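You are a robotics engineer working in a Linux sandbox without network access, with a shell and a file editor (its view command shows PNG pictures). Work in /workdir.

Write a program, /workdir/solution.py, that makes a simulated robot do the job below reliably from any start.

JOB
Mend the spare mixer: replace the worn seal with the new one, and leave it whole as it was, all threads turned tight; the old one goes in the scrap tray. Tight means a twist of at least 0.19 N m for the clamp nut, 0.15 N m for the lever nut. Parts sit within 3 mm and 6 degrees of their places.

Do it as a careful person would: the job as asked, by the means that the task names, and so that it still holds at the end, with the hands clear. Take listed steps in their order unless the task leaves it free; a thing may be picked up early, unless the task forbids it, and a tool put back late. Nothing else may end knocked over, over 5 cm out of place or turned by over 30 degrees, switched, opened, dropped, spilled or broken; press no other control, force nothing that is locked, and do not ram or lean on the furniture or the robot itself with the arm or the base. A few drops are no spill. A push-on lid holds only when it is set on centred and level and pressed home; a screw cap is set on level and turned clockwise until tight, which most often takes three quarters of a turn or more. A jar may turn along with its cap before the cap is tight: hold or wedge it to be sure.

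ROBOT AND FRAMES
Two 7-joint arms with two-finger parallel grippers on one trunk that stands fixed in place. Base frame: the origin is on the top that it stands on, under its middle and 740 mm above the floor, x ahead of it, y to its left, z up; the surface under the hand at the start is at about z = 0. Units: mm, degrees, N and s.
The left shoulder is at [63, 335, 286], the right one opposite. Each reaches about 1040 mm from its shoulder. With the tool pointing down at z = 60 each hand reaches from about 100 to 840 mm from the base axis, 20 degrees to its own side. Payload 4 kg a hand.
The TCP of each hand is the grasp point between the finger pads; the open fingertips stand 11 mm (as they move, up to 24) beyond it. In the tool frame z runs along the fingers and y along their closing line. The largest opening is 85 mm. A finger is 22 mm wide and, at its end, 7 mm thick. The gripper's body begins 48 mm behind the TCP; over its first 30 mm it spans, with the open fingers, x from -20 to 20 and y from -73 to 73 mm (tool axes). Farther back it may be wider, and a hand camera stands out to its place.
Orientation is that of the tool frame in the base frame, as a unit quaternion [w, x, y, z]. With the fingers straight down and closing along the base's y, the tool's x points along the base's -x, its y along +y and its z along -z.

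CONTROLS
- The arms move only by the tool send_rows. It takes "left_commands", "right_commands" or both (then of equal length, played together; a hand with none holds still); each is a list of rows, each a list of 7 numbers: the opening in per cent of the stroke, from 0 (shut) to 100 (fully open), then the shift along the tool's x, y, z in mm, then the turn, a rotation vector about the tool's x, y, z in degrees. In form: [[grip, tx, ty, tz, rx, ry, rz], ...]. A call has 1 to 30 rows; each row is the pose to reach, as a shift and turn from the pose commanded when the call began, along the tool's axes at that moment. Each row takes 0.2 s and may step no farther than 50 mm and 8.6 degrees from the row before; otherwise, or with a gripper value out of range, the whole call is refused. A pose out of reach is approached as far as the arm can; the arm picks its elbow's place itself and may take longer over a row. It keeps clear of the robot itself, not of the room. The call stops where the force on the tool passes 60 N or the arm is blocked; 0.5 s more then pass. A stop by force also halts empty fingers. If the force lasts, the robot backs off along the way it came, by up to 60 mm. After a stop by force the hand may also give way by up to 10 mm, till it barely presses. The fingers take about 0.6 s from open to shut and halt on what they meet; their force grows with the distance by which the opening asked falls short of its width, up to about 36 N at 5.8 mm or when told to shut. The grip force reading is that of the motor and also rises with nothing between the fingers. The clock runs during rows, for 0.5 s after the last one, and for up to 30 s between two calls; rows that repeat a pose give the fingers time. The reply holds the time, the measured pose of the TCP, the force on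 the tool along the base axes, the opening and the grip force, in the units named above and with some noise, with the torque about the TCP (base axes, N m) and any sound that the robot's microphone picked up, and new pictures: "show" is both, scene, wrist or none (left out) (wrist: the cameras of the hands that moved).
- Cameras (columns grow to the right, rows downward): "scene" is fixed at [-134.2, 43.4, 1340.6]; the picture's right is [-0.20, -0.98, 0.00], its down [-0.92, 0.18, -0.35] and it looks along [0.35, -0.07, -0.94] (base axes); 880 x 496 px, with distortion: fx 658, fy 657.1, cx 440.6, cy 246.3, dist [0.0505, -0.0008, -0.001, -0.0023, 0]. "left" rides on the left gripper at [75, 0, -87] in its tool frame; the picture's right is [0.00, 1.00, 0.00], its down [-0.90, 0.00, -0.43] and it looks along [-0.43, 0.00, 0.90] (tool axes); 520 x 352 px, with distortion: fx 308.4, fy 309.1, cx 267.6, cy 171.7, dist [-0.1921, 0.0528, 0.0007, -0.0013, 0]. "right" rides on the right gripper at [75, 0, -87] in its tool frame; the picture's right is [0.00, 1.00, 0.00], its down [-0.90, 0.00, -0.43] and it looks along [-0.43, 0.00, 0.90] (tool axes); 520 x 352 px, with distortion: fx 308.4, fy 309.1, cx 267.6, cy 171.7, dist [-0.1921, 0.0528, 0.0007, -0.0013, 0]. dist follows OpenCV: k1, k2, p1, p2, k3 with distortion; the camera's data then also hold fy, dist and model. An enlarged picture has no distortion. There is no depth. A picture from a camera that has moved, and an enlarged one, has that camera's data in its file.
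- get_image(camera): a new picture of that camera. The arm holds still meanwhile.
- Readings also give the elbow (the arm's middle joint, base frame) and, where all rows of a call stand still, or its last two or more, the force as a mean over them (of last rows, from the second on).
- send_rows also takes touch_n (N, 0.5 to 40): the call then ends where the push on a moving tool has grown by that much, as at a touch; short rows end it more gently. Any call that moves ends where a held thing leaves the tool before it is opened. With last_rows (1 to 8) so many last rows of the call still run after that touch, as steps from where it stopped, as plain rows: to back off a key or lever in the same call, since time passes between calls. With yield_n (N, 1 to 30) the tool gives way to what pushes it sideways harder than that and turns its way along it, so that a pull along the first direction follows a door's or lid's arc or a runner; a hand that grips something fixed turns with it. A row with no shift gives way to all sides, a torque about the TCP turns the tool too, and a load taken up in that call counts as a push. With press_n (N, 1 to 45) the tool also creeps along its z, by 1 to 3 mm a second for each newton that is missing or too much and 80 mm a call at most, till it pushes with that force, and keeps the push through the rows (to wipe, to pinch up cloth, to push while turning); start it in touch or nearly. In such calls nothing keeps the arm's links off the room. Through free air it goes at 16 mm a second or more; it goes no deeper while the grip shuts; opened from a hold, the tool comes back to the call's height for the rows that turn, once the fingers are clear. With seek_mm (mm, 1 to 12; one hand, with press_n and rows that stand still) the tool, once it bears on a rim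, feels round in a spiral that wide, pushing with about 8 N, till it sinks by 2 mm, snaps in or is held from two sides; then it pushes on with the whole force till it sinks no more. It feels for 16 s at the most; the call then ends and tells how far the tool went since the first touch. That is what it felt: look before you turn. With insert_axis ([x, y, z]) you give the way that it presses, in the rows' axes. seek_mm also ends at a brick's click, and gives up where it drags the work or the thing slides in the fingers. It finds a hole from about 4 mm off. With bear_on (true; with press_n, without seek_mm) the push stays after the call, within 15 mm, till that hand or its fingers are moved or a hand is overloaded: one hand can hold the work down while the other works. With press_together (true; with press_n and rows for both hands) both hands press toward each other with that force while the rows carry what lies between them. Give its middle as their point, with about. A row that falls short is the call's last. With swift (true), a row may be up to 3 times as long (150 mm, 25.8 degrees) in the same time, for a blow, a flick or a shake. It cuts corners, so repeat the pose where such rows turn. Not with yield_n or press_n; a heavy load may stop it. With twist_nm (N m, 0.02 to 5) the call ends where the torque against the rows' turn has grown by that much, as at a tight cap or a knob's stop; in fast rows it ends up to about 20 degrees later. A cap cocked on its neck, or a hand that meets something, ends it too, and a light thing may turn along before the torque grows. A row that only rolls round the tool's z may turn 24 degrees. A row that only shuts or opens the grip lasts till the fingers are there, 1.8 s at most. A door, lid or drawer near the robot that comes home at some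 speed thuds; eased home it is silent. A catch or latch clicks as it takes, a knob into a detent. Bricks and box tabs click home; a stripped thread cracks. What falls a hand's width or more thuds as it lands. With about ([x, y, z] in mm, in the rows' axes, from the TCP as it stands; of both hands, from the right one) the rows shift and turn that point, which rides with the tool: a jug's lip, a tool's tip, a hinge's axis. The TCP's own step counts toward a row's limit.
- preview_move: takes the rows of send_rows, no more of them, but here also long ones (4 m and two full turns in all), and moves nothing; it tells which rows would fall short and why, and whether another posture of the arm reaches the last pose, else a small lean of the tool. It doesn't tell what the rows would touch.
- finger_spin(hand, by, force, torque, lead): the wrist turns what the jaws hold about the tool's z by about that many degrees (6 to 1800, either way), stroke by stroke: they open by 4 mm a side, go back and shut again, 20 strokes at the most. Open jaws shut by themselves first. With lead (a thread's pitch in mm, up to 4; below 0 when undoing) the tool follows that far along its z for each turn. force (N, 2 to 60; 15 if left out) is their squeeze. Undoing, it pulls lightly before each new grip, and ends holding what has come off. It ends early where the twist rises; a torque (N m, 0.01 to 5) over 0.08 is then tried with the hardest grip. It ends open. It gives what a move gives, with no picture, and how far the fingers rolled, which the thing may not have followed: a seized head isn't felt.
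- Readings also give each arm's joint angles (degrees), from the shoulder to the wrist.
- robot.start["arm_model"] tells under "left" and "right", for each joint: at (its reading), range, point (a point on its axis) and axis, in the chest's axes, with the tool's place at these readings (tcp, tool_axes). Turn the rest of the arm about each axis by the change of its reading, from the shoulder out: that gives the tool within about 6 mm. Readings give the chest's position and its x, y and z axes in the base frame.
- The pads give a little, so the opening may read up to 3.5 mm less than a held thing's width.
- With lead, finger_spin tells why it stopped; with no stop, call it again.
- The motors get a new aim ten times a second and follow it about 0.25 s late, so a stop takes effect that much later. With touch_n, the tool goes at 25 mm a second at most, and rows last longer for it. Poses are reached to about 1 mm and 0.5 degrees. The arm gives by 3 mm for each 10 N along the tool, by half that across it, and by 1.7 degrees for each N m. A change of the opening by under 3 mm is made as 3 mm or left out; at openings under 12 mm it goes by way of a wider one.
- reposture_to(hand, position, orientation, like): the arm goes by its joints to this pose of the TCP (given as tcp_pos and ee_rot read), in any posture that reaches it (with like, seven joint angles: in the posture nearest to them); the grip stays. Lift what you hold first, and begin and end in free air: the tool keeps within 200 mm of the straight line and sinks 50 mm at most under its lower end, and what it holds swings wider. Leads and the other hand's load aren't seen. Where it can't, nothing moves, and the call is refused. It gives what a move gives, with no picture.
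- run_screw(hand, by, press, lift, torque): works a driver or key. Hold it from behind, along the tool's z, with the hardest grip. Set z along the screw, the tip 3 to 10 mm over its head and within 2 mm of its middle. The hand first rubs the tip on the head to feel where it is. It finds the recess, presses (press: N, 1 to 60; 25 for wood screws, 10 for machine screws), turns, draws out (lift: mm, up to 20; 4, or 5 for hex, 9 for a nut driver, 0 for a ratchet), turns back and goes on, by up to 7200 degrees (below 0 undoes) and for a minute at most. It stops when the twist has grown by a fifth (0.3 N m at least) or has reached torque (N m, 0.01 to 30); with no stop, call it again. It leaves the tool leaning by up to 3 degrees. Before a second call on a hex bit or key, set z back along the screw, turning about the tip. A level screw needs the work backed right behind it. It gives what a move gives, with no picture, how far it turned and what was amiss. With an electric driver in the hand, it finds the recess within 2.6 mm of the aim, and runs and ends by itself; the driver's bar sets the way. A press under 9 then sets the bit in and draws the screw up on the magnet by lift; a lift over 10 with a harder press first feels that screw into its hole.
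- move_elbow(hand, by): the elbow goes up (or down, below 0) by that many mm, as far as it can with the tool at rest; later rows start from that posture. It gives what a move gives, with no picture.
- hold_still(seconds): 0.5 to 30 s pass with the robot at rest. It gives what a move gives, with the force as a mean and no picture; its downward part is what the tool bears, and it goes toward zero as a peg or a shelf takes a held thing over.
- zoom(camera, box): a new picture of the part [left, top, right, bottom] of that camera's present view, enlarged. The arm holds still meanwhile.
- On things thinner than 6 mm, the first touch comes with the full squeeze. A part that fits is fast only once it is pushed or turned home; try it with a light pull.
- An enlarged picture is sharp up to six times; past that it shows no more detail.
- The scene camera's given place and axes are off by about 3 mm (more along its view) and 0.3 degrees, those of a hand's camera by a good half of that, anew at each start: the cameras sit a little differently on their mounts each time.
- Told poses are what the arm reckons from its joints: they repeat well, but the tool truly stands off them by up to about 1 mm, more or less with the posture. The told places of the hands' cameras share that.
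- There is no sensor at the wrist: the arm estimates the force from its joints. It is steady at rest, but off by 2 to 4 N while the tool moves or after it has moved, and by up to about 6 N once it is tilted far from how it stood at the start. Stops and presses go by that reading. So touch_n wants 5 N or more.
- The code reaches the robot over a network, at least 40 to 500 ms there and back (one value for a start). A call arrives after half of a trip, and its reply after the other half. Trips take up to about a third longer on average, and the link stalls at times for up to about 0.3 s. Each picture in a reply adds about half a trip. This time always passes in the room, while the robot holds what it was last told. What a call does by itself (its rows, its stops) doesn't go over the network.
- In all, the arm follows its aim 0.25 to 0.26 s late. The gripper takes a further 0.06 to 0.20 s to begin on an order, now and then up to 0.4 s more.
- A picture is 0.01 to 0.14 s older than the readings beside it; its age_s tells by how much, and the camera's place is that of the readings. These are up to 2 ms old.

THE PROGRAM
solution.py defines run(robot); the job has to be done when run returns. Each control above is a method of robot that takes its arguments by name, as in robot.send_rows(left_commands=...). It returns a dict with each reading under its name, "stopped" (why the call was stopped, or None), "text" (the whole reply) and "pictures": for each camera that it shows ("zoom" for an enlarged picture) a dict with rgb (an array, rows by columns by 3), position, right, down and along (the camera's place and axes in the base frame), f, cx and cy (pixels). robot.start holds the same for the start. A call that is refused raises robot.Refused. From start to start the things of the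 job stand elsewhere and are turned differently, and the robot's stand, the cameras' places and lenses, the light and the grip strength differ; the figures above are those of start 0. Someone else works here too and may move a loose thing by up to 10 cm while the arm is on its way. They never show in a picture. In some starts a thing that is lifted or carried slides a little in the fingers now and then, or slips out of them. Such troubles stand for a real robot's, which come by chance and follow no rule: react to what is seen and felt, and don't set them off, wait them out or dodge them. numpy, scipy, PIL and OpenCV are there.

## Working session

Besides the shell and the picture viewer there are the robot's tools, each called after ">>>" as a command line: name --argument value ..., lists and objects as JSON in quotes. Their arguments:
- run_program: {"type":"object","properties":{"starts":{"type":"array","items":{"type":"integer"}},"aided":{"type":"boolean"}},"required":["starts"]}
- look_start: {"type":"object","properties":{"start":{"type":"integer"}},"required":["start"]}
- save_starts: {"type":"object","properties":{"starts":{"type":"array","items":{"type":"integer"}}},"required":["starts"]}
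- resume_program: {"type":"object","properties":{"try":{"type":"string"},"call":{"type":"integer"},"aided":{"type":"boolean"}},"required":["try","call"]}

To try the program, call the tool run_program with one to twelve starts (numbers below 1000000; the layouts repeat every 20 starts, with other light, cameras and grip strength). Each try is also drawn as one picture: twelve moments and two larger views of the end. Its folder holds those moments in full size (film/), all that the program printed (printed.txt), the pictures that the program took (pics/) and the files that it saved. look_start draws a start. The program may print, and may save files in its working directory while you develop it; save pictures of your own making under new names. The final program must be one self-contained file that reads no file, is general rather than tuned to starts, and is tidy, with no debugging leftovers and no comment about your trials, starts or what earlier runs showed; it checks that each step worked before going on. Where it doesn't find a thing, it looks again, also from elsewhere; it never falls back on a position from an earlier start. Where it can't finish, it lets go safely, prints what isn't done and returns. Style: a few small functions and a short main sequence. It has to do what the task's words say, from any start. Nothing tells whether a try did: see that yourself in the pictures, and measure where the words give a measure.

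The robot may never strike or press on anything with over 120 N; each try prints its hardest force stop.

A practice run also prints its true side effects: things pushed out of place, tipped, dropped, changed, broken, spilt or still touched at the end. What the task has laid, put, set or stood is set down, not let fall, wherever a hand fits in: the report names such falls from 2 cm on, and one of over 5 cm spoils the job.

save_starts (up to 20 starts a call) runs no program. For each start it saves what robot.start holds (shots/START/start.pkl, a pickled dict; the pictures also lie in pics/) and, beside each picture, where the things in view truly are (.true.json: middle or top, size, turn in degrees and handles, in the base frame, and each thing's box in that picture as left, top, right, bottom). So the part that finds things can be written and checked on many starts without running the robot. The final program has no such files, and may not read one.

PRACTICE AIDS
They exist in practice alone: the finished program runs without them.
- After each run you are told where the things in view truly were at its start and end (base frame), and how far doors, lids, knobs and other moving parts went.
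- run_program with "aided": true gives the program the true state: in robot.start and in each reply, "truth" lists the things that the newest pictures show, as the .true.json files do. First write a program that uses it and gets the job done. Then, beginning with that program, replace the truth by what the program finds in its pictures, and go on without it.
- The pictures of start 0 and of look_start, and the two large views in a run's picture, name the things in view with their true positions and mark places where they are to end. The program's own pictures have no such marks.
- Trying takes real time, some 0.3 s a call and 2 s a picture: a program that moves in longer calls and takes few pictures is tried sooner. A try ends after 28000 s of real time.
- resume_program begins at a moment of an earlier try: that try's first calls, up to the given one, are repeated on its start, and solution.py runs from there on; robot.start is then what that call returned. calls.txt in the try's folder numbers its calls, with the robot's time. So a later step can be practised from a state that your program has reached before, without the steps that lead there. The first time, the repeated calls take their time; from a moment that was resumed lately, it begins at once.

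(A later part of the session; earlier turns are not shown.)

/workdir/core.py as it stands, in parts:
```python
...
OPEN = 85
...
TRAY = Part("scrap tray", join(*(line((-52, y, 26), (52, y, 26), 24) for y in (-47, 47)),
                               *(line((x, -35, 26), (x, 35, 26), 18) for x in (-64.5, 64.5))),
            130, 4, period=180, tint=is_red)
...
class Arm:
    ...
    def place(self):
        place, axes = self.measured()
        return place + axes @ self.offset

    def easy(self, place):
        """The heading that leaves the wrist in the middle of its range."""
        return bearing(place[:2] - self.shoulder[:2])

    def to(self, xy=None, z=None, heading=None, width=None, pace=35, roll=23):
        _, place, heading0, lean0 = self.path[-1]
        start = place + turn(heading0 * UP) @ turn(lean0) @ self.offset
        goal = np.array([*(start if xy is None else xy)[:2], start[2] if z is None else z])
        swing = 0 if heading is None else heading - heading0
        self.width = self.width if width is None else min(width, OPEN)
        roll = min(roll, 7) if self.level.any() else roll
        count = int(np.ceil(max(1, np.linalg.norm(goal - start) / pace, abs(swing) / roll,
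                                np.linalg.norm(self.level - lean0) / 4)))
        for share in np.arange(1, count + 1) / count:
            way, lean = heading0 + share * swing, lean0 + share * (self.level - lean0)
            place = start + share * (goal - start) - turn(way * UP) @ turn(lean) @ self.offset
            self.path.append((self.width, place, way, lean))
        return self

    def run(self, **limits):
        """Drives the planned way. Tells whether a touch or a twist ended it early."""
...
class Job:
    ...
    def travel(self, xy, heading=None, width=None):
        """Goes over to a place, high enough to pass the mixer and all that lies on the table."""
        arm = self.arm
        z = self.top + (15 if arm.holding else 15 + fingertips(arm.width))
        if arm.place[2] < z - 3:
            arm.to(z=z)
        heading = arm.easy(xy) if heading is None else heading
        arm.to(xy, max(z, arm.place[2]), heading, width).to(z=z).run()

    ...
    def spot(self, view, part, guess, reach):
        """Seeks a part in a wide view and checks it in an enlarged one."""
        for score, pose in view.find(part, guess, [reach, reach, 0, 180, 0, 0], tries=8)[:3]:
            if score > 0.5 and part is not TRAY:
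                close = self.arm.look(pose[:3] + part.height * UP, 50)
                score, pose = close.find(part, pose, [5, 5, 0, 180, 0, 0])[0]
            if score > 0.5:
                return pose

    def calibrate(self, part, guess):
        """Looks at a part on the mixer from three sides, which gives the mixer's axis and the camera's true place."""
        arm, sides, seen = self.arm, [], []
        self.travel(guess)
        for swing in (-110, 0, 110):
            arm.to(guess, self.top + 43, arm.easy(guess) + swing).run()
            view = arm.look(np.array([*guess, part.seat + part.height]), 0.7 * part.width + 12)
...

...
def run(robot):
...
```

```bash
            score, pose = view.find(part, [*guess, part.seat, self.spout, 0, 0], [10, 10, 6, 5, 0, 0])[0]
            if score < 0.45:
                raise Trouble(f"the {part.name} is not where it seemed to be")
            sides.append(np.c_[np.eye(3, 2), -arm.measured()[1]])
            seen.append(pose[:3] - part.seat * UP)
        fit = np.linalg.lstsq(np.vstack(sides), np.hstack(seen), rcond=None)[0]
        self.axes[arm.side], arm.mount = fit[:2], fit[2:]

    def inspect(self, part, yaws=15):
        """The pose of a part on the mixer, or None where it isn't there."""
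        arm = self.arm
        arm.to(self.axis, self.top + 40, arm.easy(self.axis), OPEN).run()
        view = arm.look(np.array([*self.axis, part.seat + 0.7 * part.height]), max(32, 0.7 * part.height, 1.1 * part.width))
        score, pose = view.find(part, [*self.axis, part.seat, self.spout, 0, 0], [2.5, 2.5, 3, yaws, 0, 0])[0]
        return pose if score > 0.35 else None

    def locate(self, part):
        """Finds a thing on the table anew, from over its last known place or else from around that."""
        last = self.loose[part]
        for shift in [np.zeros(3)] + [70 * unit(a) for a in (0, 120, 240)]:
            heading = self.arm.easy(last)
            self.travel(last[:3] + 30 * unit(heading) + shift, heading)
            view = self.arm.look()
            for reach in (10, 130):
                score, pose = view.find(part, last, [reach, reach, 0, 180, 0, 0], tries=6)[0]
                if score > 0.5:
                    pose[3] = last[3] + wrap(pose[3] - last[3], part.period or 360)
                    self.loose[part] = pose
                    return pose
        raise Trouble(f"the {part.name} was not found again")

    def measure_hold(self, part):
        """Sees how the part sits in the fingers, and has the arm steer by that."""
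        arm = self.arm
        guess = [0, 0, -part.grip, self.held_yaw, 0, 0]
        view = arm.look(arm.place + 0.6 * part.height * UP, max(0.7 * part.width + 4, 0.55 * part.height))
        sideways = 4 if part.outline is SEAL else 0.4
        score, pose = view.within(*arm.measured()).find(part, guess, [8, 0.5, 12, 10, sideways, 15])[0]
        if score < 0.35:
            raise Trouble(f"the {part.name} is not seen in the fingers")
        arm.steer(pose)
        self.held_yaw = pose[3]

    # -------- handling

    def close_on(self, part, yaw):
        arm = self.arm
        arm.to(width=0).run()
        if abs(arm.reading("opening") - part.width + 1) > 3.5:
            raise Trouble(f"the fingers did not get the {part.name}")
        self.held_yaw = wrap(yaw - arm.heading)
        arm.steer(np.array([0, 0, -part.grip, 0, 0, 0.0]))

    def release(self, part):
        self.arm.let_go()
        self.arm.path = self.arm.path[:1]
        self.arm.to(width=part.width + 14).run()

    def take_off(self, part):
        """Takes a part off the mixer and lifts it clear."""
        arm = self.arm
        self.travel(self.axis, width=OPEN)
        pose = self.inspect(part, 30)
        if pose is None:
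            raise Trouble(f"the {part.name} is not seen on the mixer")
        heading = arm.easy(self.axis) - stroke(part) / 2
        if part is LEVER:
            heading += wrap(pose[3] + 180 - heading)
        elif part.flats:
            heading += wrap(pose[3] - heading, part.flats)
        arm.to(heading=heading, width=part.width + 14).run()
        arm.to(self.axis, part.seat + part.grip, pace=12).run()
        if part.pitch:
            self.unscrew(part)
        self.close_on(part, pose[3] + (stroke(part) if part.pitch else 0))
        self.top = PINS_TOP if part.seat < PINS_TOP - 7 and part.width == 35 else STUD_TOP
        arm.to(z=part.seat + 25, pace=4).to(z=self.top + 15, pace=15).run()

    def unscrew(self, part):
        """Undoes a nut stroke by stroke, till a light pull lifts it."""
        arm, start, z = self.arm, self.arm.heading, part.seat + part.grip
        for count in range(1, 30):
            z = min(z + part.pitch * stroke(part) / 360, part.seat + part.grip + part.pitch * part.turns)
            arm.to(width=0).to(self.axis, z, start + stroke(part)).run()
            if count * stroke(part) > 360 * part.turns + 60 and not arm.to(z=z + 8, pace=4).run(touch_n=7):
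                return
            arm.to(self.axis, z, width=part.width + 14).to(heading=start).run()
        raise Trouble(f"the {part.name} does not come off")

    def set_down(self, part, place, heading):
        """Carries the held part to a place on the table or in the tray and sets it down by touch."""
        arm = self.arm
        self.travel(place, heading)
        arm.to(z=place[2] + 40).run()
        self.measure_hold(part)
        arm.to(place, place[2] + 8, heading, pace=15).run()
        for _ in range(3):
            arm.to(place, place[2] - 8, pace=4).run(touch_n=6)
            if arm.place[2] < place[2] + 2.5:
                break
        else:
            raise Trouble(f"the {part.name} does not get down")
        self.loose[part] = np.array([*arm.place[:2], place[2], arm.heading + self.held_yaw, 0, 0])
        self.release(part)
        arm.to(z=place[2] + part.height + 30, pace=15).run()

    def park(self, part):
        """Sets the held part on bare table, with room around it and in easy reach."""
        reach = np.linalg.norm(self.bare[:, :2] - self.arm.shoulder[:2], axis=1)
        places = self.bare[(reach > 320) & (reach < 600) & (self.bare[:, 1] > self.axis[1] + 100)]
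        heading = wrap(self.spout + 180)
        gaps = room(part, places, heading, self.obstacles())
        if not len(places) or gaps.max() < 5:
            raise Trouble(f"there is no room for the {part.name}")
        merit = np.minimum(gaps, 35) - 0.04 * np.linalg.norm(places[:, :2] - self.axis, axis=1)
        self.set_down(part, places[merit.argmax()], heading)

    def scrap(self):
        tray = self.locate(TRAY)
        easy = self.arm.easy(tray)
        self.set_down(WORN_SEAL, np.array([*tray[:2], TRAY_FLOOR]), easy + wrap(tray[3] + 90 - easy, 180))
        del self.loose[WORN_SEAL]

    def pick(self, part):
        """Picks a part up from the table, from the side that leaves the fingers most room."""
        reach = apart(self.loose[part], self.left.shoulder)
        self.use(self.left if 300 < reach < 660 else self.right)
        arm = self.arm
        arm.to(width=OPEN)
        pose = self.locate(part)
        easy, step = arm.easy(pose), 360 if part is LEVER else part.flats or 15
        ways = easy + wrap(pose[3] + 180 + np.arange(0, 360, step) - easy)
        obstacles = self.obstacles(without=part)
        heading = max(ways, key=lambda way: min(room(part, pose[None, :3], way, obstacles)[0], 20) - abs(way - easy) / 15)
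        self.travel(pose, heading)
        arm.to(z=pose[2] + max(part.height + 40, part.grip + 30)).run()
        view = arm.look(pose[:3] + 0.7 * part.height * UP, max(32, 0.7 * part.height, 1.1 * part.width))
        score, pose = view.find(part, pose, [8, 8, 0, 10, 0, 0])[0]
        if score < 0.4:
            raise Trouble(f"the {part.name} is no longer there")
        heading += wrap(pose[3] - heading, part.flats) if part.flats else 0
        arm.to(pose, heading=heading, width=part.width + 14).to(z=pose[2] + part.grip, pace=12).run()
        self.close_on(part, pose[3])
        del self.loose[part]
        arm.to(z=pose[2] + 30, pace=10).run()

    def put_on(self, part):
        """Sets the held part onto the mixer, by sight and then by touch."""
        arm, easy = self.arm, self.arm.easy(self.axis)

        def heading():
            if part.pitch:
                return easy + stroke(part) / 2
            return easy + wrap(self.spout - self.held_yaw - easy, 180 if part is NEW_SEAL else 360) if part.period else easy

        self.travel(self.axis, heading())
        self.measure_hold(part)
        arm.to(self.axis, self.top + 4, heading(), pace=10).run()
        rest = part.seat + part.pitch * part.turns
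        for push in (7, 10, 14):
            arm.to(self.axis, rest - 8, pace=4).run(touch_n=push)
            if arm.place[2] < rest + 2.5:
                break
        else:
            raise Trouble(f"the {part.name} does not go on")
        if part.pitch:
            self.screw_on(part)
        elif part is COVER:
            arm.to(self.axis, rest - 12, pace=2).run(touch_n=25)
        self.release(part)
        self.top = max(self.top, part.seat + part.height)
        arm.to(z=self.top + 40, pace=15).run()
        self.inspect(part, 30)

    def screw_on(self, part):
        """Runs a nut down stroke by stroke and turns it tight."""
        arm, start = self.arm, self.arm.heading
        z = part.seat + part.pitch * part.turns
        for count in range(int(np.ceil((part.turns + 0.5) * 360 / stroke(part)))):
            if count:
                self.release(part)
                arm.to(self.axis, z + part.grip, start).run()
                self.close_on(part, 0)
            z = max(part.seat, z - part.pitch * stroke(part) / 360)
            if arm.to(self.axis, z - 0.5, start - stroke(part), roll=15).run(twist_nm=0.5):
                break
        arm.reply = self.robot.finger_spin(hand=arm.side, by=45, force=60, lead=part.pitch, torque=0.3 if part is CLAMP_NUT else 0.22)
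        arm.believe(*arm.measured(), arm.heading)


def stroke(part):
    """How far the wrist turns a nut with one grip."""
    return 0 if not part.pitch else 180 if part.flats else 240


def run(robot):
    job = Job(robot)
    job.survey()
    for part in (LEVER_NUT, LEVER, COVER, CLAMP_NUT, CARTRIDGE):
        job.take_off(part)
        job.park(part)
    job.take_off(WORN_SEAL)
    job.scrap()
    for part in (NEW_SEAL, CARTRIDGE, CLAMP_NUT, COVER, LEVER, LEVER_NUT):
        job.pick(part)
        job.put_on(part)
    job.arm.to(z=320).run()
EOF
cat > dev/hook.py <<'EOF'


# ================================================================ dev hook
import os as _os, pickle as _pk, time as _time, traceback as _tb, sys as _sys
np.set_printoptions(precision=1, suppress=True, linewidth=220)
_LOG = open('log.txt', 'a'); _TR = {}; _S = dict(n=0, t=0, pic=None, seen=set(), job=None)
_NAMES = {'lever': 'mixer lever', 'cover': 'chrome cover', 'cartridge': 'mixer cartridge', 'mixer': 'lever nut'}
def _log(*a): print(*a, file=_LOG, flush=True)
def _true(name):
    t = _TR.get(_NAMES.get(name, name))
    if not t: return None
    c = np.array(t['centre'], float); yaw = t['yaw'] + 270
    if name == 'lever': c[:2] -= 33.5 * unit(yaw)[:2]
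    return np.array([c[0], c[1], c[2] - t['size'][2] / 2, yaw, t['tilt']])
class _Robot:
    def __init__(s, r): s.r = r; s.start = r.start; s.Refused = r.Refused; s.note(r.start)
    def note(s, r):
        for t in r.get('truth') or []:
            if 'centre' in t: _TR[t['name']] = t
    def __getattr__(s, name):
        def call(**k):
            r = getattr(s.r, name)(**k); _S['n'] += 1; s.note(r); _S['t'] = r.get('time_s', _S['t'])
            h = k.get('hand') or k.get('camera') or ('left' if 'left_commands' in k else 'right')
            extra = [l for l in r['text'].split('\n') if not l.startswith(('left_', 'right_', 'chest', 'time_s', 'stopped in', 'stops so', 'camera', 'picture'))]
            extra = [l for l in extra if l.startswith('heard') or name == 'finger_spin' or l[:40] not in _S['seen']]
            _S['seen'].update(l[:40] for l in extra)
            if name in ('get_image', 'zoom'):
                _S['pic'] = dict(n=_S['n'], pic=list(r['pictures'].values())[0], truth=dict(_TR), finds=[], seen=[t['name'] for t in r.get('truth') or []])
            elif name != 'preview_move':
                lim = {a: b for a, b in k.items() if a not in ('left_commands', 'right_commands', 'show', 'hand', 'position', 'orientation', 'like')}
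                _log(f"[{_S['n']}] t={_S['t']} {_sys._getframe(2).f_code.co_name} {h[0]} {name if name != 'send_rows' else ''}{lim or ''} p={r[h + '_tcp_pos']} F={r[h + '_ft_force']} Mz={r[h + '_moment'][2]} w={r[h + '_opening']} gf={r[h + '_finger_force']} j={[int(v) for v in r[h + '_joint angles']]} {('STOP ' + r['stopped'][:90]) if r['stopped'] else ''}")
            for l in extra: _log('   >>', l[:300])
            return r
        return call
_find = View.find
def _find2(self, part, guess, reach, tries=3):
    t = _time.time(); fits = _find(self, part, guess, reach, tries); score, pose = fits[0]
    who = _sys._getframe(1).f_code.co_name; rec = _S['pic']; arm = _S['job'].arm; world = pose.copy()
    if who == 'measure_hold':
        p, H = arm.measured(); world[:3] = p + H @ pose[:3]; world[3] += bearing(H[:, 0])
    tr = _true(part.name); err = ''
    if tr is not None: err = f"err={world[:3] - tr[:3]} {wrap(world[3] - tr[3], part.period) if part.period else 0:.1f} tilt={tr[4]}"
    _log(f"  FIND {rec['n']} {who} {part.name} {[round(float(f[0]), 2) for f in fits[:3]]} {pose} {err} {_time.time() - t:.1f}s")
    rec['finds'].append(dict(who=who, part=part.name, guess=guess, reach=reach, tries=tries, fits=fits, eye=self.eye, axes=self.axes, true=tr, hand=arm.measured(), mount=arm.mount, side=arm.side))
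    _os.makedirs('rec', exist_ok=True); _pk.dump(rec, open(f"rec/{rec['n']:03d}.pkl", 'wb'))
    return fits
View.find = _find2
def _trace(name):
    f = getattr(Job, name)
    def g(self, *a, **k):
        _S['job'] = self; _log('==', name, *(getattr(x, 'name', '') for x in a), f"t={_S['t']}")
        r = f(self, *a, **k)
        if name == 'calibrate': _log('  CAL', self.arm.side, self.axis, self.arm.mount)
        return r
    setattr(Job, name, g)
for _n in ('survey', 'calibrate', 'take_off', 'park', 'scrap', 'pick', 'put_on', 'screw_on', 'recover', 'stand_up'):
    if hasattr(Job, _n): _trace(_n)
_run = run
def run(robot):
    r = _Robot(robot)
    try: _run(r)
    except Exception:
        _log('FAILED', _tb.format_exc()[-900:]); print('FAILED', _tb.format_exc().strip().split('\n')[-1])
        r.get_image(camera='left'); r.get_image(camera='scene')
    _log('END', _S['t'], {n: _true(n) for n in ('lever nut', 'lever', 'cover', 'clamp nut', 'cartridge', 'new seal', 'worn seal')})
EOF
cat > mk.sh <<'EOF'
#!/bin/sh
cd /workdir; if [ "$1" = final ]; then cp core.py solution.py; else cat core.py dev/hook.py > solution.py; fi; python3 -c "import ast;ast.parse(open('solution.py').read())"
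EOF
chmod +x mk.sh; ./mk.sh
cat > /tmp/r.py <<'EOF'
import sys;sys.path[:0]=['/workdir','/workdir/dev']
from core import *
import pickle,json,time,glob
from PIL import Image
from recm import mont
np.set_printoptions(precision=1,suppress=True,linewidth=200)
for s in range(0,20):
    d=pickle.load(open(f'/workdir/shots/{s}/start.pkl','rb'))
    for c in ('left','right'):
        T={t['name']:t for t in json.load(open(f'/workdir/shots/{s}/pics/000_{c}.true.json'))['things'] if 'centre' in t}
        v=View(d['pictures'][c],np.zeros(3));o=f'{s} {c[0]} '
        for part,z,n in ((MIXER_TOP,167,'lever nut'),(NEW_SEAL,18,'new seal'),(TRAY,0,'scrap tray')):
            t=time.time();F=v.find(part,[350,0,z,0,0,0],[350,350,0,180,0,0],8);t=time.time()-t
            tr=T.get(n)
            o+=' | '+' '.join(f"{sc:.2f}{'*' if tr and apart(p,tr['centre'])<8 else ''}" for sc,p in F[:4])+(' in' if tr else ' -')+f' {t:.0f}s'
        print(o)
EOF
python3 /tmp/r.py
```

```text
0 l  | 0.40 0.31 0.31 0.30 in 2s | 0.21 0.21 0.21 0.20 in 1s | 0.46* 0.44* 0.44* 0.43 in 1s
0 r  | 0.40 0.33 0.32 0.30 in 1s | 0.16 0.16 0.15 0.14 in 1s | 0.68* 0.67* 0.67* 0.62 in 1s
1 l  | 0.78* 0.39 0.36 0.36 in 1s | 0.16 0.16 0.16 0.14 in 1s | 0.74* 0.74* 0.73* 0.72* in 1s
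1 r  | 0.82* 0.82* 0.44 0.43 in 1s | 0.15 0.14 0.14 0.14 in 1s | 0.87* 0.87* 0.87* 0.86* in 1s
2 l  | 0.79* 0.79* 0.37 0.36 in 1s | 0.67* 0.67* 0.66* 0.66* in 1s | 0.84 0.84 0.84 0.84 - 1s
2 r  | 0.79* 0.52 0.42 0.41 in 1s | 0.14 0.14 0.14 0.14 in 1s | 0.93 0.93 0.93 0.92 - 1s
3 l  | 0.69* 0.38 0.37 0.32 in 2s | 0.17 0.17 0.16 0.16 in 1s | 0.50* 0.50* 0.50* 0.49* in 1s
3 r  | 0.69* 0.68* 0.45 0.41 in 1s | 0.16 0.15 0.15 0.14 in 1s | 0.81* 0.81* 0.81* 0.81* in 1s
4 l  | 0.28 0.26 0.26 0.26 in 1s | 0.20 0.20 0.20 0.19 in 1s | 0.39 0.39 0.38 0.37 in 0s
4 r  | 0.71* 0.71* 0.47 0.41 in 1s | 0.15 0.15 0.15 0.15 in 1s | 0.77* 0.77* 0.77* 0.67 in 1s
5 l  | 0.77* 0.77* 0.43 0.34 in 1s | 0.80* 0.79* 0.79* 0.51* in 1s | 0.75* 0.75* 0.75* 0.74 in 1s
5 r  | 0.84* 0.52 0.48 0.41 in 1s | 0.77* 0.77* 0.77* 0.53* in 1s | 0.91* 0.90* 0.90* 0.90* in 1s
6 l  | 0.78* 0.54 0.36 0.36 in 1s | 0.80* 0.80* 0.80* 0.47* in 1s | 0.80* 0.80* 0.80* 0.80* in 1s
6 r  | 0.78* 0.78* 0.53 0.44 in 1s | 0.57* 0.57* 0.57* 0.57* in 1s | 0.77* 0.77* 0.76* 0.74* in 1s
7 l  | 0.75* 0.40 0.38 0.30 in 1s | 0.19 0.19 0.19 0.17 in 1s | 0.72* 0.72* 0.72* 0.72* in 1s
7 r  | 0.77* 0.76* 0.49 0.43 in 1s | 0.15 0.15 0.14 0.13 in 1s | 0.57* 0.56* 0.56* 0.54 in 1s
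8 l  | 0.32 0.32 0.31 0.29 in 1s | 0.23 0.22 0.22 0.21 in 1s | 0.58* 0.58* 0.58* 0.52* in 1s
8 r  | 0.77* 0.77* 0.49 0.47 in 1s | 0.50* 0.50* 0.50* 0.49* in 1s | 0.72* 0.72* 0.72* 0.72* in 1s
9 l  | 0.70* 0.70* 0.52 0.31 in 1s | 0.76* 0.76* 0.76* 0.50* in 1s | 0.66* 0.65* 0.65* 0.65* in 1s
9 r  | 0.74* 0.55 0.49 0.45 in 1s | 0.64* 0.64* 0.64* 0.64* in 1s | 0.84* 0.84* 0.84* 0.84* in 1s
10 l  | 0.75* 0.75* 0.75* 0.41 in 1s | 0.36* 0.36* 0.36* 0.27* in 1s | 0.83 0.83 0.83 0.83 - 1s
10 r  | 0.28 0.26 0.25 0.25 in 1s | 0.33* 0.33* 0.33* 0.31* in 1s | 0.39 0.36 0.33 0.30 - 0s
11 l  | 0.75* 0.41 0.38 0.32 in 1s | 0.25 0.24 0.23 0.23 in 1s | 0.57* 0.57* 0.57* 0.57* in 1s
11 r  | 0.72* 0.55 0.38 0.29 in 1s | 0.17 0.16 0.16 0.16 in 1s | 0.49* 0.49* 0.48 0.48 in 1s
12 l  | 0.72* 0.72* 0.44 0.35 in 1s | 0.16 0.15 0.13 0.12 in 1s | 0.72* 0.72* 0.71* 0.71* in 1s
12 r  | 0.73* 0.73* 0.48 0.48 in 1s | 0.16 0.15 0.14 0.14 in 1s | 0.61 0.59* 0.59* 0.58 in 1s
13 l  | 0.74* 0.35 0.35 0.34 in 1s | 0.37* 0.17* 0.17 0.16 in 1s | 0.52* 0.52* 0.52* 0.51 in 1s
13 r  | 0.78* 0.78* 0.54 0.41 in 1s | 0.67* 0.67* 0.66* 0.66* in 1s | 0.71* 0.71* 0.70* 0.70* in 1s
14 l  | 0.73* 0.51 0.31 0.31 in 2s | 0.74* 0.74* 0.74* 0.47* in 1s | 0.82* 0.82* 0.82* 0.82* in 1s
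14 r  | 0.78* 0.56 0.44 0.43 in 1s | 0.64* 0.63* 0.61* 0.46* in 1s | 0.83* 0.83* 0.83* 0.83* in 1s
15 l  | 0.73* 0.55 0.34 0.31 in 2s | 0.79* 0.79* 0.79* 0.50* in 1s | 0.72* 0.72* 0.72* 0.72* in 1s
15 r  | 0.73* 0.48 0.47 0.47 in 1s | 0.57* 0.57* 0.56* 0.44* in 1s | 0.51 0.51 0.50 0.50* in 1s
16 l  | 0.75* 0.52 0.40 0.38 in 1s | 0.77* 0.77* 0.76* 0.75* in 1s | 0.65* 0.65* 0.65* 0.62* in 1s
16 r  | 0.75* 0.75* 0.55 0.47 in 1s | 0.50* 0.50* 0.50* 0.50* in 1s | 0.88* 0.88* 0.88* 0.88* in 1s
17 l  | 0.78* 0.78* 0.43 0.38 in 1s | 0.18 0.18 0.17 0.16 in 1s | 0.79* 0.79 0.79 0.79* in 1s
17 r  | 0.81* 0.81* 0.81* 0.44 in 1s | 0.15 0.15 0.15 0.15 in 1s | 0.86* 0.86* 0.86* 0.84* in 1s
18 l  | 0.38 0.36 0.33 0.32 in 1s | 0.17 0.17 0.16 0.16 in 1s | 0.53* 0.53* 0.45 0.41 in 0s
18 r  | 0.52* 0.43 0.43 0.42 in 1s | 0.17 0.17 0.16 0.16 in 1s | 0.84* 0.84* 0.84* 0.83* in 1s
19 l  | 0.77* 0.42 0.37 0.29 in 1s | 0.22 0.22 0.21 0.20 in 1s | 0.67* 0.66* 0.66* 0.65 in 1s
19 r  | 0.73* 0.72* 0.51 0.51 in 1s | 0.17 0.17 0.17 0.16 in 1s | 0.77* 0.77* 0.77* 0.67* in 1s
```

>>> run_program --starts '[21,28,30,25]' --aided true

```text
start 21: the program ran to its end; ended at 29 s after 14 calls; force stops 0; side effects: none; picture: runs/017_start21/film.png
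truly, at the start (base frame, mm): new seal middle [146.0, 138.0, 22.0], turned -58.0 degrees; mixer lever middle [246.0, -20.0, 162.0], turned -90.0 degrees; chrome cover middle [279.0, -20.0, 111.0], turned -90.0 degrees; lever nut middle [279.0, -20.0, 174.0], turned -90.0 degrees; scrap tray top [363.0, 148.0, 4.0], turned -79.0 degrees; spare mixer leaflet middle [550.0, -24.0, 133.0], turned -90.0 degrees; glass lid middle [309.0, -190.0, 7.0], turned -90.0 degrees; scrap tray middle [363.0, 148.0, 13.0], turned -79.0 degrees; yellow plum jar middle [289.0, -280.0, 35.0], turned -90.0 degrees; glass lid middle [219.0, -195.0, 7.0], turned -90.0 degrees; glass lid middle [379.0, -280.0, 7.0], turned -90.0 degrees
truly, at the end (base frame, mm): new seal middle [146.0, 138.0, 22.0], turned -58.0 degrees; mixer lever middle [246.0, -20.0, 162.0], turned -90.0 degrees; chrome cover middle [279.0, -20.0, 111.0], turned -90.0 degrees; lever nut middle [279.0, -20.0, 174.0], turned -90.0 degrees; scrap tray top [363.0, 148.0, 4.0], turned -79.0 degrees; glass lid middle [309.0, -190.0, 7.0], turned -90.0 degrees; glass lid middle [219.0, -195.0, 7.0], turned -90.0 degrees; scrap tray middle [363.0, 148.0, 13.0], turned -79.0 degrees; seal stand middle [146.0, 138.0, 9.0], turned 122.0 degrees; spare mixer leaflet middle [550.0, -24.0, 133.0], turned -90.0 degrees; yellow plum jar middle [289.0, -280.0, 35.0], turned -90.0 degrees; cherry jar middle [199.0, -285.0, 35.0], turned -90.0 degrees; glass lid middle [379.0, -280.0, 7.0], turned -90.0 degrees; preserving rack middle [289.0, -540.0, 15.0], turned -90.0 degrees; yellow plum jar middle [284.0, -370.0, 35.0], turned -90.0 degrees; preserving leaflet middle [546.0, -540.0, 133.0], turned -90.0 degrees
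FAILED Refused: row 1 steps farther than a row can; nothing moved

start 28: the program ran to its end; ended at 44 s after 18 calls; force stops 0; side effects: none; picture: runs/017_start28/film.png
truly, at the start (base frame, mm): new seal middle [166.0, 46.0, 22.0], turned -108.0 degrees; mixer lever middle [196.0, -120.0, 162.0], turned -90.0 degrees; chrome cover middle [229.0, -120.0, 111.0], turned -90.0 degrees; lever nut middle [229.0, -120.0, 174.0], turned -90.0 degrees; scrap tray top [297.0, 126.0, 4.0], turned -97.0 degrees; spare mixer leaflet middle [493.0, -100.0, 133.0], turned -88.0 degrees; scrap tray middle [297.0, 126.0, 13.0], turned -97.0 degrees; seal stand middle [166.0, 46.0, 9.0], turned 72.0 degrees; yellow plum jar middle [239.0, -380.0, 35.0], turned -90.0 degrees; glass lid middle [259.0, -290.0, 7.0], turned -90.0 degrees
truly, at the end (base frame, mm): new seal middle [166.0, 46.0, 22.0], turned -108.0 degrees; mixer lever middle [196.0, -120.0, 162.0], turned -90.0 degrees; chrome cover middle [229.0, -120.0, 111.0], turned -90.0 degrees; lever nut middle [229.0, -120.0, 174.0], turned -90.0 degrees; scrap tray top [297.0, 126.0, 4.0], turned -97.0 degrees; glass lid middle [259.0, -290.0, 7.0], turned -90.0 degrees; glass lid middle [169.0, -295.0, 7.0], turned -90.0 degrees; seal stand middle [166.0, 46.0, 9.0], turned 72.0 degrees; spare mixer leaflet middle [493.0, -100.0, 133.0], turned -88.0 degrees; yellow plum jar middle [239.0, -380.0, 35.0], turned -90.0 degrees; cherry jar middle [149.0, -385.0, 35.0], turned -90.0 degrees; scrap tray middle [297.0, 126.0, 13.0], turned -97.0 degrees; glass lid middle [329.0, -380.0, 7.0], turned -90.0 degrees; preserving leaflet middle [496.0, -640.0, 133.0], turned -90.0 degrees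; preserving rack middle [239.0, -640.0, 15.0], turned -90.0 degrees; yellow plum jar middle [234.0, -470.0, 35.0], turned -90.0 degrees
FAILED Refused: row 1 steps farther than a row can; nothing moved

start 30: the program ran to its end; ended at 33 s after 16 calls; force stops 0; side effects: none; picture: runs/017_start30/film.png
truly, at the start (base frame, mm): new seal middle [253.0, -171.0, 22.0], turned -67.0 degrees; mixer lever middle [346.0, -220.0, 162.0], turned -90.0 degrees; chrome cover middle [379.0, -220.0, 111.0], turned -90.0 degrees; lever nut middle [379.0, -220.0, 174.0], turned -90.0 degrees; scrap tray top [449.0, -43.0, 4.0], turned -102.0 degrees; yellow plum jar middle [389.0, -480.0, 35.0], turned -90.0 degrees; scrap tray middle [449.0, -43.0, 13.0], turned -102.0 degrees; yellow plum jar middle [384.0, -570.0, 35.0], turned -90.0 degrees; cherry jar middle [299.0, -485.0, 35.0], turned -90.0 degrees; glass lid middle [479.0, -480.0, 7.0], turned -90.0 degrees; glass lid middle [409.0, -390.0, 7.0], turned -90.0 degrees; cherry jar middle [294.0, -575.0, 35.0], turned -90.0 degrees; spare mixer leaflet middle [641.0, -236.0, 133.0], turned -93.0 degrees; glass lid middle [474.0, -575.0, 7.0], turned -90.0 degrees; glass lid middle [319.0, -395.0, 7.0], turned -90.0 degrees
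truly, at the end (base frame, mm): new seal middle [253.0, -171.0, 22.0], turned -67.0 degrees; mixer lever middle [346.0, -220.0, 162.0], turned -90.0 degrees; chrome cover middle [379.0, -220.0, 111.0], turned -90.0 degrees; lever nut middle [379.0, -220.0, 174.0], turned -90.0 degrees; scrap tray top [449.0, -43.0, 4.0], turned -102.0 degrees; seal stand middle [253.0, -171.0, 9.0], turned 113.0 degrees; glass lid middle [409.0, -390.0, 7.0], turned -90.0 degrees; glass lid middle [319.0, -395.0, 7.0], turned -90.0 degrees; scrap tray middle [449.0, -43.0, 13.0], turned -102.0 degrees; spare mixer leaflet middle [641.0, -236.0, 133.0], turned -93.0 degrees; yellow plum jar middle [389.0, -480.0, 35.0], turned -90.0 degrees; cherry jar middle [299.0, -485.0, 35.0], turned -90.0 degrees; glass lid middle [479.0, -480.0, 7.0], turned -90.0 degrees; cherry jar middle [294.0, -575.0, 35.0], turned -90.0 degrees; yellow plum jar middle [384.0, -570.0, 35.0], turned -90.0 degrees; preserving rack middle [389.0, -740.0, 15.0], turned -90.0 degrees
FAILED Refused: row 1 steps farther than a row can; nothing moved

start 25: the program ran to its end; ended at 32 s after 14 calls; force stops 0; side effects: none; picture: runs/017_start25/film.png
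truly, at the start (base frame, mm): new seal middle [329.0, 37.0, 22.0], turned -53.0 degrees; mixer lever middle [346.0, -120.0, 162.0], turned -90.0 degrees; chrome cover middle [379.0, -120.0, 111.0], turned -90.0 degrees; lever nut middle [379.0, -120.0, 174.0], turned -90.0 degrees; scrap tray top [466.0, 68.0, 4.0], turned -120.0 degrees; yellow plum jar middle [389.0, -380.0, 35.0], turned -90.0 degrees; glass lid middle [409.0, -290.0, 7.0], turned -90.0 degrees; glass lid middle [479.0, -380.0, 7.0], turned -90.0 degrees; spare mixer leaflet middle [653.0, -137.0, 133.0], turned -90.0 degrees; cherry jar middle [299.0, -385.0, 35.0], turned -90.0 degrees; glass lid middle [319.0, -295.0, 7.0], turned -90.0 degrees; yellow plum jar middle [384.0, -470.0, 35.0], turned -90.0 degrees; glass lid middle [474.0, -475.0, 7.0], turned -90.0 degrees; seal stand middle [329.0, 37.0, 9.0], turned 127.0 degrees; scrap tray middle [466.0, 68.0, 13.0], turned -120.0 degrees; cherry jar middle [294.0, -475.0, 35.0], turned -90.0 degrees
truly, at the end (base frame, mm): new seal middle [329.0, 37.0, 22.0], turned -53.0 degrees; mixer lever middle [346.0, -120.0, 162.0], turned -90.0 degrees; chrome cover middle [379.0, -120.0, 111.0], turned -90.0 degrees; lever nut middle [379.0, -120.0, 174.0], turned -90.0 degrees; scrap tray top [466.0, 68.0, 4.0], turned -120.0 degrees; seal stand middle [329.0, 37.0, 9.0], turned 127.0 degrees; glass lid middle [409.0, -290.0, 7.0], turned -90.0 degrees; glass lid middle [319.0, -295.0, 7.0], turned -90.0 degrees; scrap tray middle [466.0, 68.0, 13.0], turned -120.0 degrees; spare mixer leaflet middle [653.0, -137.0, 133.0], turned -90.0 degrees; yellow plum jar middle [389.0, -380.0, 35.0], turned -90.0 degrees; cherry jar middle [299.0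, -385.0, 35.0], turned -90.0 degrees; glass lid middle [479.0, -380.0, 7.0], turned -90.0 degrees; cherry jar middle [294.0, -475.0, 35.0], turned -90.0 degrees; preserving rack middle [389.0, -640.0, 15.0], turned -90.0 degrees; yellow plum jar middle [384.0, -470.0, 35.0], turned -90.0 degrees
FAILED Refused: row 1 steps farther than a row can; nothing moved
```

```bash
cd /workdir; for d in runs/017*; do echo $d; grep -E "CAL|FAILED|END|Error|Trouble" $d/log.txt | cut -c1-330; grep "^==" $d/log.txt | tail -1; done
```

```text
runs/017_start21
FAILED ~~~~~~~~~~~^^^^^^^^^^^^^^^^^^^^^^^^^^^^^^^^^^^^^
END 28.4 {'lever nut': array([279. , -20. , 166.5, 180. ,   0. ]), 'lever': array([279.5, -20. , 147. , 180. ,   0. ]), 'cover': array([279., -20.,  76., 180.,   0.]), 'clamp nut': None, 'cartridge': None, 'new seal': array([146. , 138. ,  18.5, 212. ,   0. ]), 'worn seal': None}
== calibrate lever nut  t=24.7
runs/017_start25
FAILED ~~~~~~~~~~~^^^^^^^^^^^^^^^^^^^^^^^^^^^^^^^^^^^^^
END 30.9 {'lever nut': array([ 379. , -120. ,  166.5,  180. ,    0. ]), 'lever': array([ 379.5, -120. ,  147. ,  180. ,    0. ]), 'cover': array([ 379., -120.,   76.,  180.,    0.]), 'clamp nut': None, 'cartridge': None, 'new seal': array([329. ,  37. ,  18.5, 217. ,   0. ]), 'worn seal': None}
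== calibrate lever nut  t=26.3
runs/017_start28
FAILED ~~~~~~~~~~~^^^^^^^^^^^^^^^^^^^^^^^^^^^^^^^^^^^^^
END 42.1 {'lever nut': array([ 229. , -120. ,  166.5,  180. ,    0. ]), 'lever': array([ 229.5, -120. ,  147. ,  180. ,    0. ]), 'cover': array([ 229., -120.,   76.,  180.,    0.]), 'clamp nut': None, 'cartridge': None, 'new seal': array([166. ,  46. ,  18.5, 162. ,   0. ]), 'worn seal': None}
== calibrate lever nut  t=37.6
runs/017_start30
FAILED ~~~~~~~~~~~^^^^^^^^^^^^^^^^^^^^^^^^^^^^^^^^^^^^^
END 32.5 {'lever nut': array([ 379. , -220. ,  166.5,  180. ,    0. ]), 'lever': array([ 379.5, -220. ,  147. ,  180. ,    0. ]), 'cover': array([ 379., -220.,   76.,  180.,    0.]), 'clamp nut': None, 'cartridge': None, 'new seal': array([ 253. , -171. ,   18.5,  203. ,    0. ]), 'worn seal': None}
== calibrate lever nut  t=29.3
```

```bash
cd /workdir && cut -c1-200 runs/017_start25/log.txt | grep -v "^  File\|^    "; tail -3 runs/017_start25/calls.txt | cut -c1-600; grep FIND runs/017_start{21,28,30}/log.txt | cut -c10-200
```

```text
== survey t=0
[1] t=8.1 survey r reposture_to p=[299.8, -619.8, 380.5] F=[0.7, -0.4, 1.5] Mz=-0.06 w=85.1 gf=0.1 j=[-54, 8, -4, 83, 0, 88, 0] 
[2] t=15.9 survey l reposture_to p=[329.6, -129.6, 360.4] F=[-0.7, 0.6, 0.3] Mz=0.1 w=85.1 gf=0.0 j=[66, 31, 15, 54, -8, 94, 5] 
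[3] t=16.9 survey l  p=[330.5, -130.7, 359.1] F=[0.9, 0.6, 0.9] Mz=0.1 w=85.1 gf=0.0 j=[66, 31, 15, 54, -7, 95, 5] 
   >> left joints allow a turn about the tool's z of: [190.0, -200.0]
   >> taken
  FIND 4 spot mixer [0.78, 0.78, 0.78] [ 376.3 -121.8  167.     0.     0.     0. ] err=[-2.7 -1.8  0.5] 0.0 tilt=0.0 1.2s
   >> 2.79 times; it has an f, cx and cy of its own
  FIND 5 spot mixer [0.77, 0.77, 0.77] [ 376.1 -121.9  167.     0.     0.     0. ] err=[-2.9 -1.9  0.5] 0.0 tilt=0.0 0.4s
  FIND 5 spot new seal [0.63, 0.63, 0.63] [326.7  33.6  18.   37.    0.    0. ] err=[-2.3 -3.4 -0.5] 0.0 tilt=0.0 0.8s
   >> 5.29 times; it has an f, cx and cy of its own
  FIND 6 spot new seal [0.9, 0.9, 0.44] [326.1  34.1  18.   36.9   0.    0. ] err=[-2.9 -2.9 -0.5] -0.1 tilt=0.0 0.3s
  FIND 6 spot scrap tray [0.76, 0.76, 0.76] [461.8  63.6   0.   60.2   0.    0. ] err=[-4.2 -4.4  0. ] -89.8 tilt=0.0 0.7s
[7] t=23.8 survey l  p=[429.8, 100.2, 330.9] F=[0.7, -0.1, -0.5] Mz=-0.14 w=85.1 gf=0.0 j=[46, 17, 20, 81, -6, 81, 19] 
[9] t=26.3 survey l  p=[429.4, 300.1, 331.7] F=[1.8, 0.8, 0.4] Mz=-0.15 w=85.1 gf=0.1 j=[27, 8, 26, 93, -3, 79, 44] 
== calibrate lever nut  t=26.3
[11] t=30.9 travel l  p=[376.0, -121.8, 207.7] F=[3.1, -0.8, 1.4] Mz=0.16 w=85.1 gf=0.0 j=[62, 37, 13, 72, -8, 71, 6] 
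FAILED ~~~~~~~~~~~^^^^^^^^^^^^^^^^^^^^^^^^^^^^^^^^^^^^^
Refused: row 1 steps farther than a row can; nothing moved

END 30.9 {'lever nut': array([ 379. , -120. ,  166.5,  180. ,    0. ]), 'lever': array([ 379.5, -120. ,  147. ,  180. ,    0. ]), 'cover': array([ 379., -120.,   76.,  180.,    0.]), 'clamp nut': None
11 30.9 s send_rows
12 31.5 s get_image
13 31.9 s get_image
start21/log.txt:  FIND 4 spot mixer [0.69, 0.69, 0.47] [278.7 -21.6 167.    0.    0.    0. ] err=[-0.3 -1.6  0.5] 0.0 tilt=0.0 1.8s
start21/log.txt:  FIND 5 spot mixer [0.69, 0.69, 0.69] [278.4 -21.4 167.    0.    0.    0. ] err=[-0.6 -1.4  0.5] 0.0 tilt=0.0 0.3s
start21/log.txt:  FIND 5 spot new seal [0.53, 0.52, 0.52] [145.3 137.2  18.   31.5   0.    0. ] err=[-0.7 -0.8 -0.5] -0.5 tilt=0.0 0.6s
start21/log.txt:  FIND 6 spot new seal [0.9, 0.43, 0.43] [144.4 137.3  18.   31.5   0.    0. ] err=[-1.6 -0.7 -0.5] -0.5 tilt=0.0 0.2s
start21/log.txt:  FIND 6 spot scrap tray [0.65, 0.64, 0.64] [365.  146.7   0.  -79.    0.    0. ] err=[ 2.  -1.3  0. ] 90.0 tilt=0.0 0.9s
start28/log.txt:  FIND 4 spot mixer [0.7, 0.7, 0.69] [ 229.1 -121.   167.     0.     0.     0. ] err=[ 0.1 -1.   0.5] 0.0 tilt=0.0 1.6s
start28/log.txt:  FIND 5 spot mixer [0.63, 0.63, 0.63] [ 229.4 -120.9  167.     0.     0.     0. ] err=[ 0.4 -0.9  0.5] 0.0 tilt=0.0 0.3s
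start28/log.txt:  FIND 5 spot new seal [0.4, 0.4, 0.4] [165.7  44.4  18.  -10.3   0.    0. ] err=[-0.3 -1.6 -0.5] 7.7 tilt=0.0 0.9s
start28/log.txt:  FIND 5 spot scrap tray [0.92, 0.92, 0.9] [298.8 121.8  -0.   83.7   0.    0. ] err=[ 1.8 -4.2 -0. ] -89.3 tilt=0.0 1.3s
start28/log.txt:  FIND 7 spot new seal [0.39, 0.39, 0.39] [165.9  43.8  18.  -19.6   0.    0. ] err=[-0.1 -2.2 -0.5] -1.6 tilt=0.0 0.5s
start28/log.txt:  FIND 9 spot new seal [0.34, 0.34, 0.33] [165.7  44.2  18.  -21.3   0.    0. ] err=[-0.3 -1.8 -0.5] -3.3 tilt=0.0 1.1s
start28/log.txt:  FIND 11 spot new seal [0.41, 0.4, 0.4] [165.8  43.5  18.   -9.    0.    0. ] err=[-0.2 -2.5 -0.5] 9.0 tilt=0.0 0.8s
start28/log.txt:  FIND 13 spot new seal [0.54, 0.54, 0.53] [165.3  45.1  18.  -19.8   0.    0. ] err=[-0.7 -0.9 -0.5] -1.8 tilt=0.0 0.6s
start28/log.txt:  FIND 14 spot new seal [0.85, 0.42, 0.42] [164.4  45.7  18.  -18.2   0.    0. ] err=[-1.6 -0.3 -0.5] -0.2 tilt=0.0 0.2s
start30/log.txt:  FIND 4 spot mixer [0.32, 0.32, 0.31] [ 299.2 -179.6  167.     0.     0.     0. ] err=[-79.8  40.4   0.5] 0.0 tilt=0.0 1.3s
start30/log.txt:  FIND 4 spot new seal [0.8, 0.8, 0.79] [ 256.7 -169.4   18.    23.3    0.     0. ] err=[ 3.7  1.6 -0.5] 0.3 tilt=0.0 0.7s
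start30/log.txt:  FIND 5 spot new seal [0.89, 0.47, 0.45] [ 255.9 -169.1   18.    23.3    0.     0. ] err=[ 2.9  1.9 -0.5] 0.3 tilt=0.0 0.3s
start30/log.txt:  FIND 5 spot scrap tray [0.72, 0.72, 0.71] [459.3 -46.4   0.   77.    0.    0. ] err=[10.3 -3.4  0. ] 89.0 tilt=0.0 0.8s
start30/log.txt:  FIND 7 spot mixer [0.31, 0.28, 0.27] [355.8 -78.4 167.    0.    0.    0. ] err=[-23.2 141.6   0.5] 0.0 tilt=0.0 1.0s
start30/log.txt:  FIND 9 spot mixer [0.32, 0.32, 0.23] [123.9 258.9 167.    0.    0.    0. ] err=[-255.1  478.9    0.5] 0.0 tilt=0.0 0.8s
start30/log.txt:  FIND 11 spot mixer [0.82, 0.82, 0.82] [ 382.4 -218.7  167.     0.     0.     0. ] err=[3.4 1.3 0.5] 0.0 tilt=0.0 1.0s
start30/log.txt:  FIND 12 spot mixer [0.81, 0.81, 0.81] [ 382.1 -219.1  167.     0.     0.     0. ] err=[3.1 0.9 0.5] 0.0 tilt=0.0 0.3s
```

```bash
cd /workdir && python3 - <<'EOF'
s=open('core.py').read()
s=s.replace("""        roll = min(roll, 7) if self.level.any() else roll
""","""        if self.level.any() or np.linalg.norm(goal - start) > 0.015 * abs(swing):
            roll = min(roll, 7.4)  # only a pure roll may be fast
""")
s=s.replace("""            arm.to(guess, self.top + 43, arm.easy(guess) + swing).run()""","""            arm.to(guess, self.top + 43).to(heading=arm.easy(guess) + swing).run()""")
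s=s.replace("""            if score > 0.5 and part is not TRAY:""","""            if score > 0.3 and part is not TRAY:""")
s=s.replace("""        arm.to(xy, max(z, arm.place[2]), heading, width).to(z=z).run()""","""        if abs(heading - arm.heading) > 60:
            arm.to(heading=heading)
        arm.to(xy, max(z, arm.place[2]), heading, width).to(z=z).run()""")
s=s.replace("""        arm.to(self.axis, self.top + 40, arm.easy(self.axis), OPEN).run()""","""        arm.to(self.axis, self.top + 40).to(heading=arm.easy(self.axis), width=OPEN).run()""")
open('core.py','w').write(s)
EOF
./mk.sh
```

```text
(no output)
```

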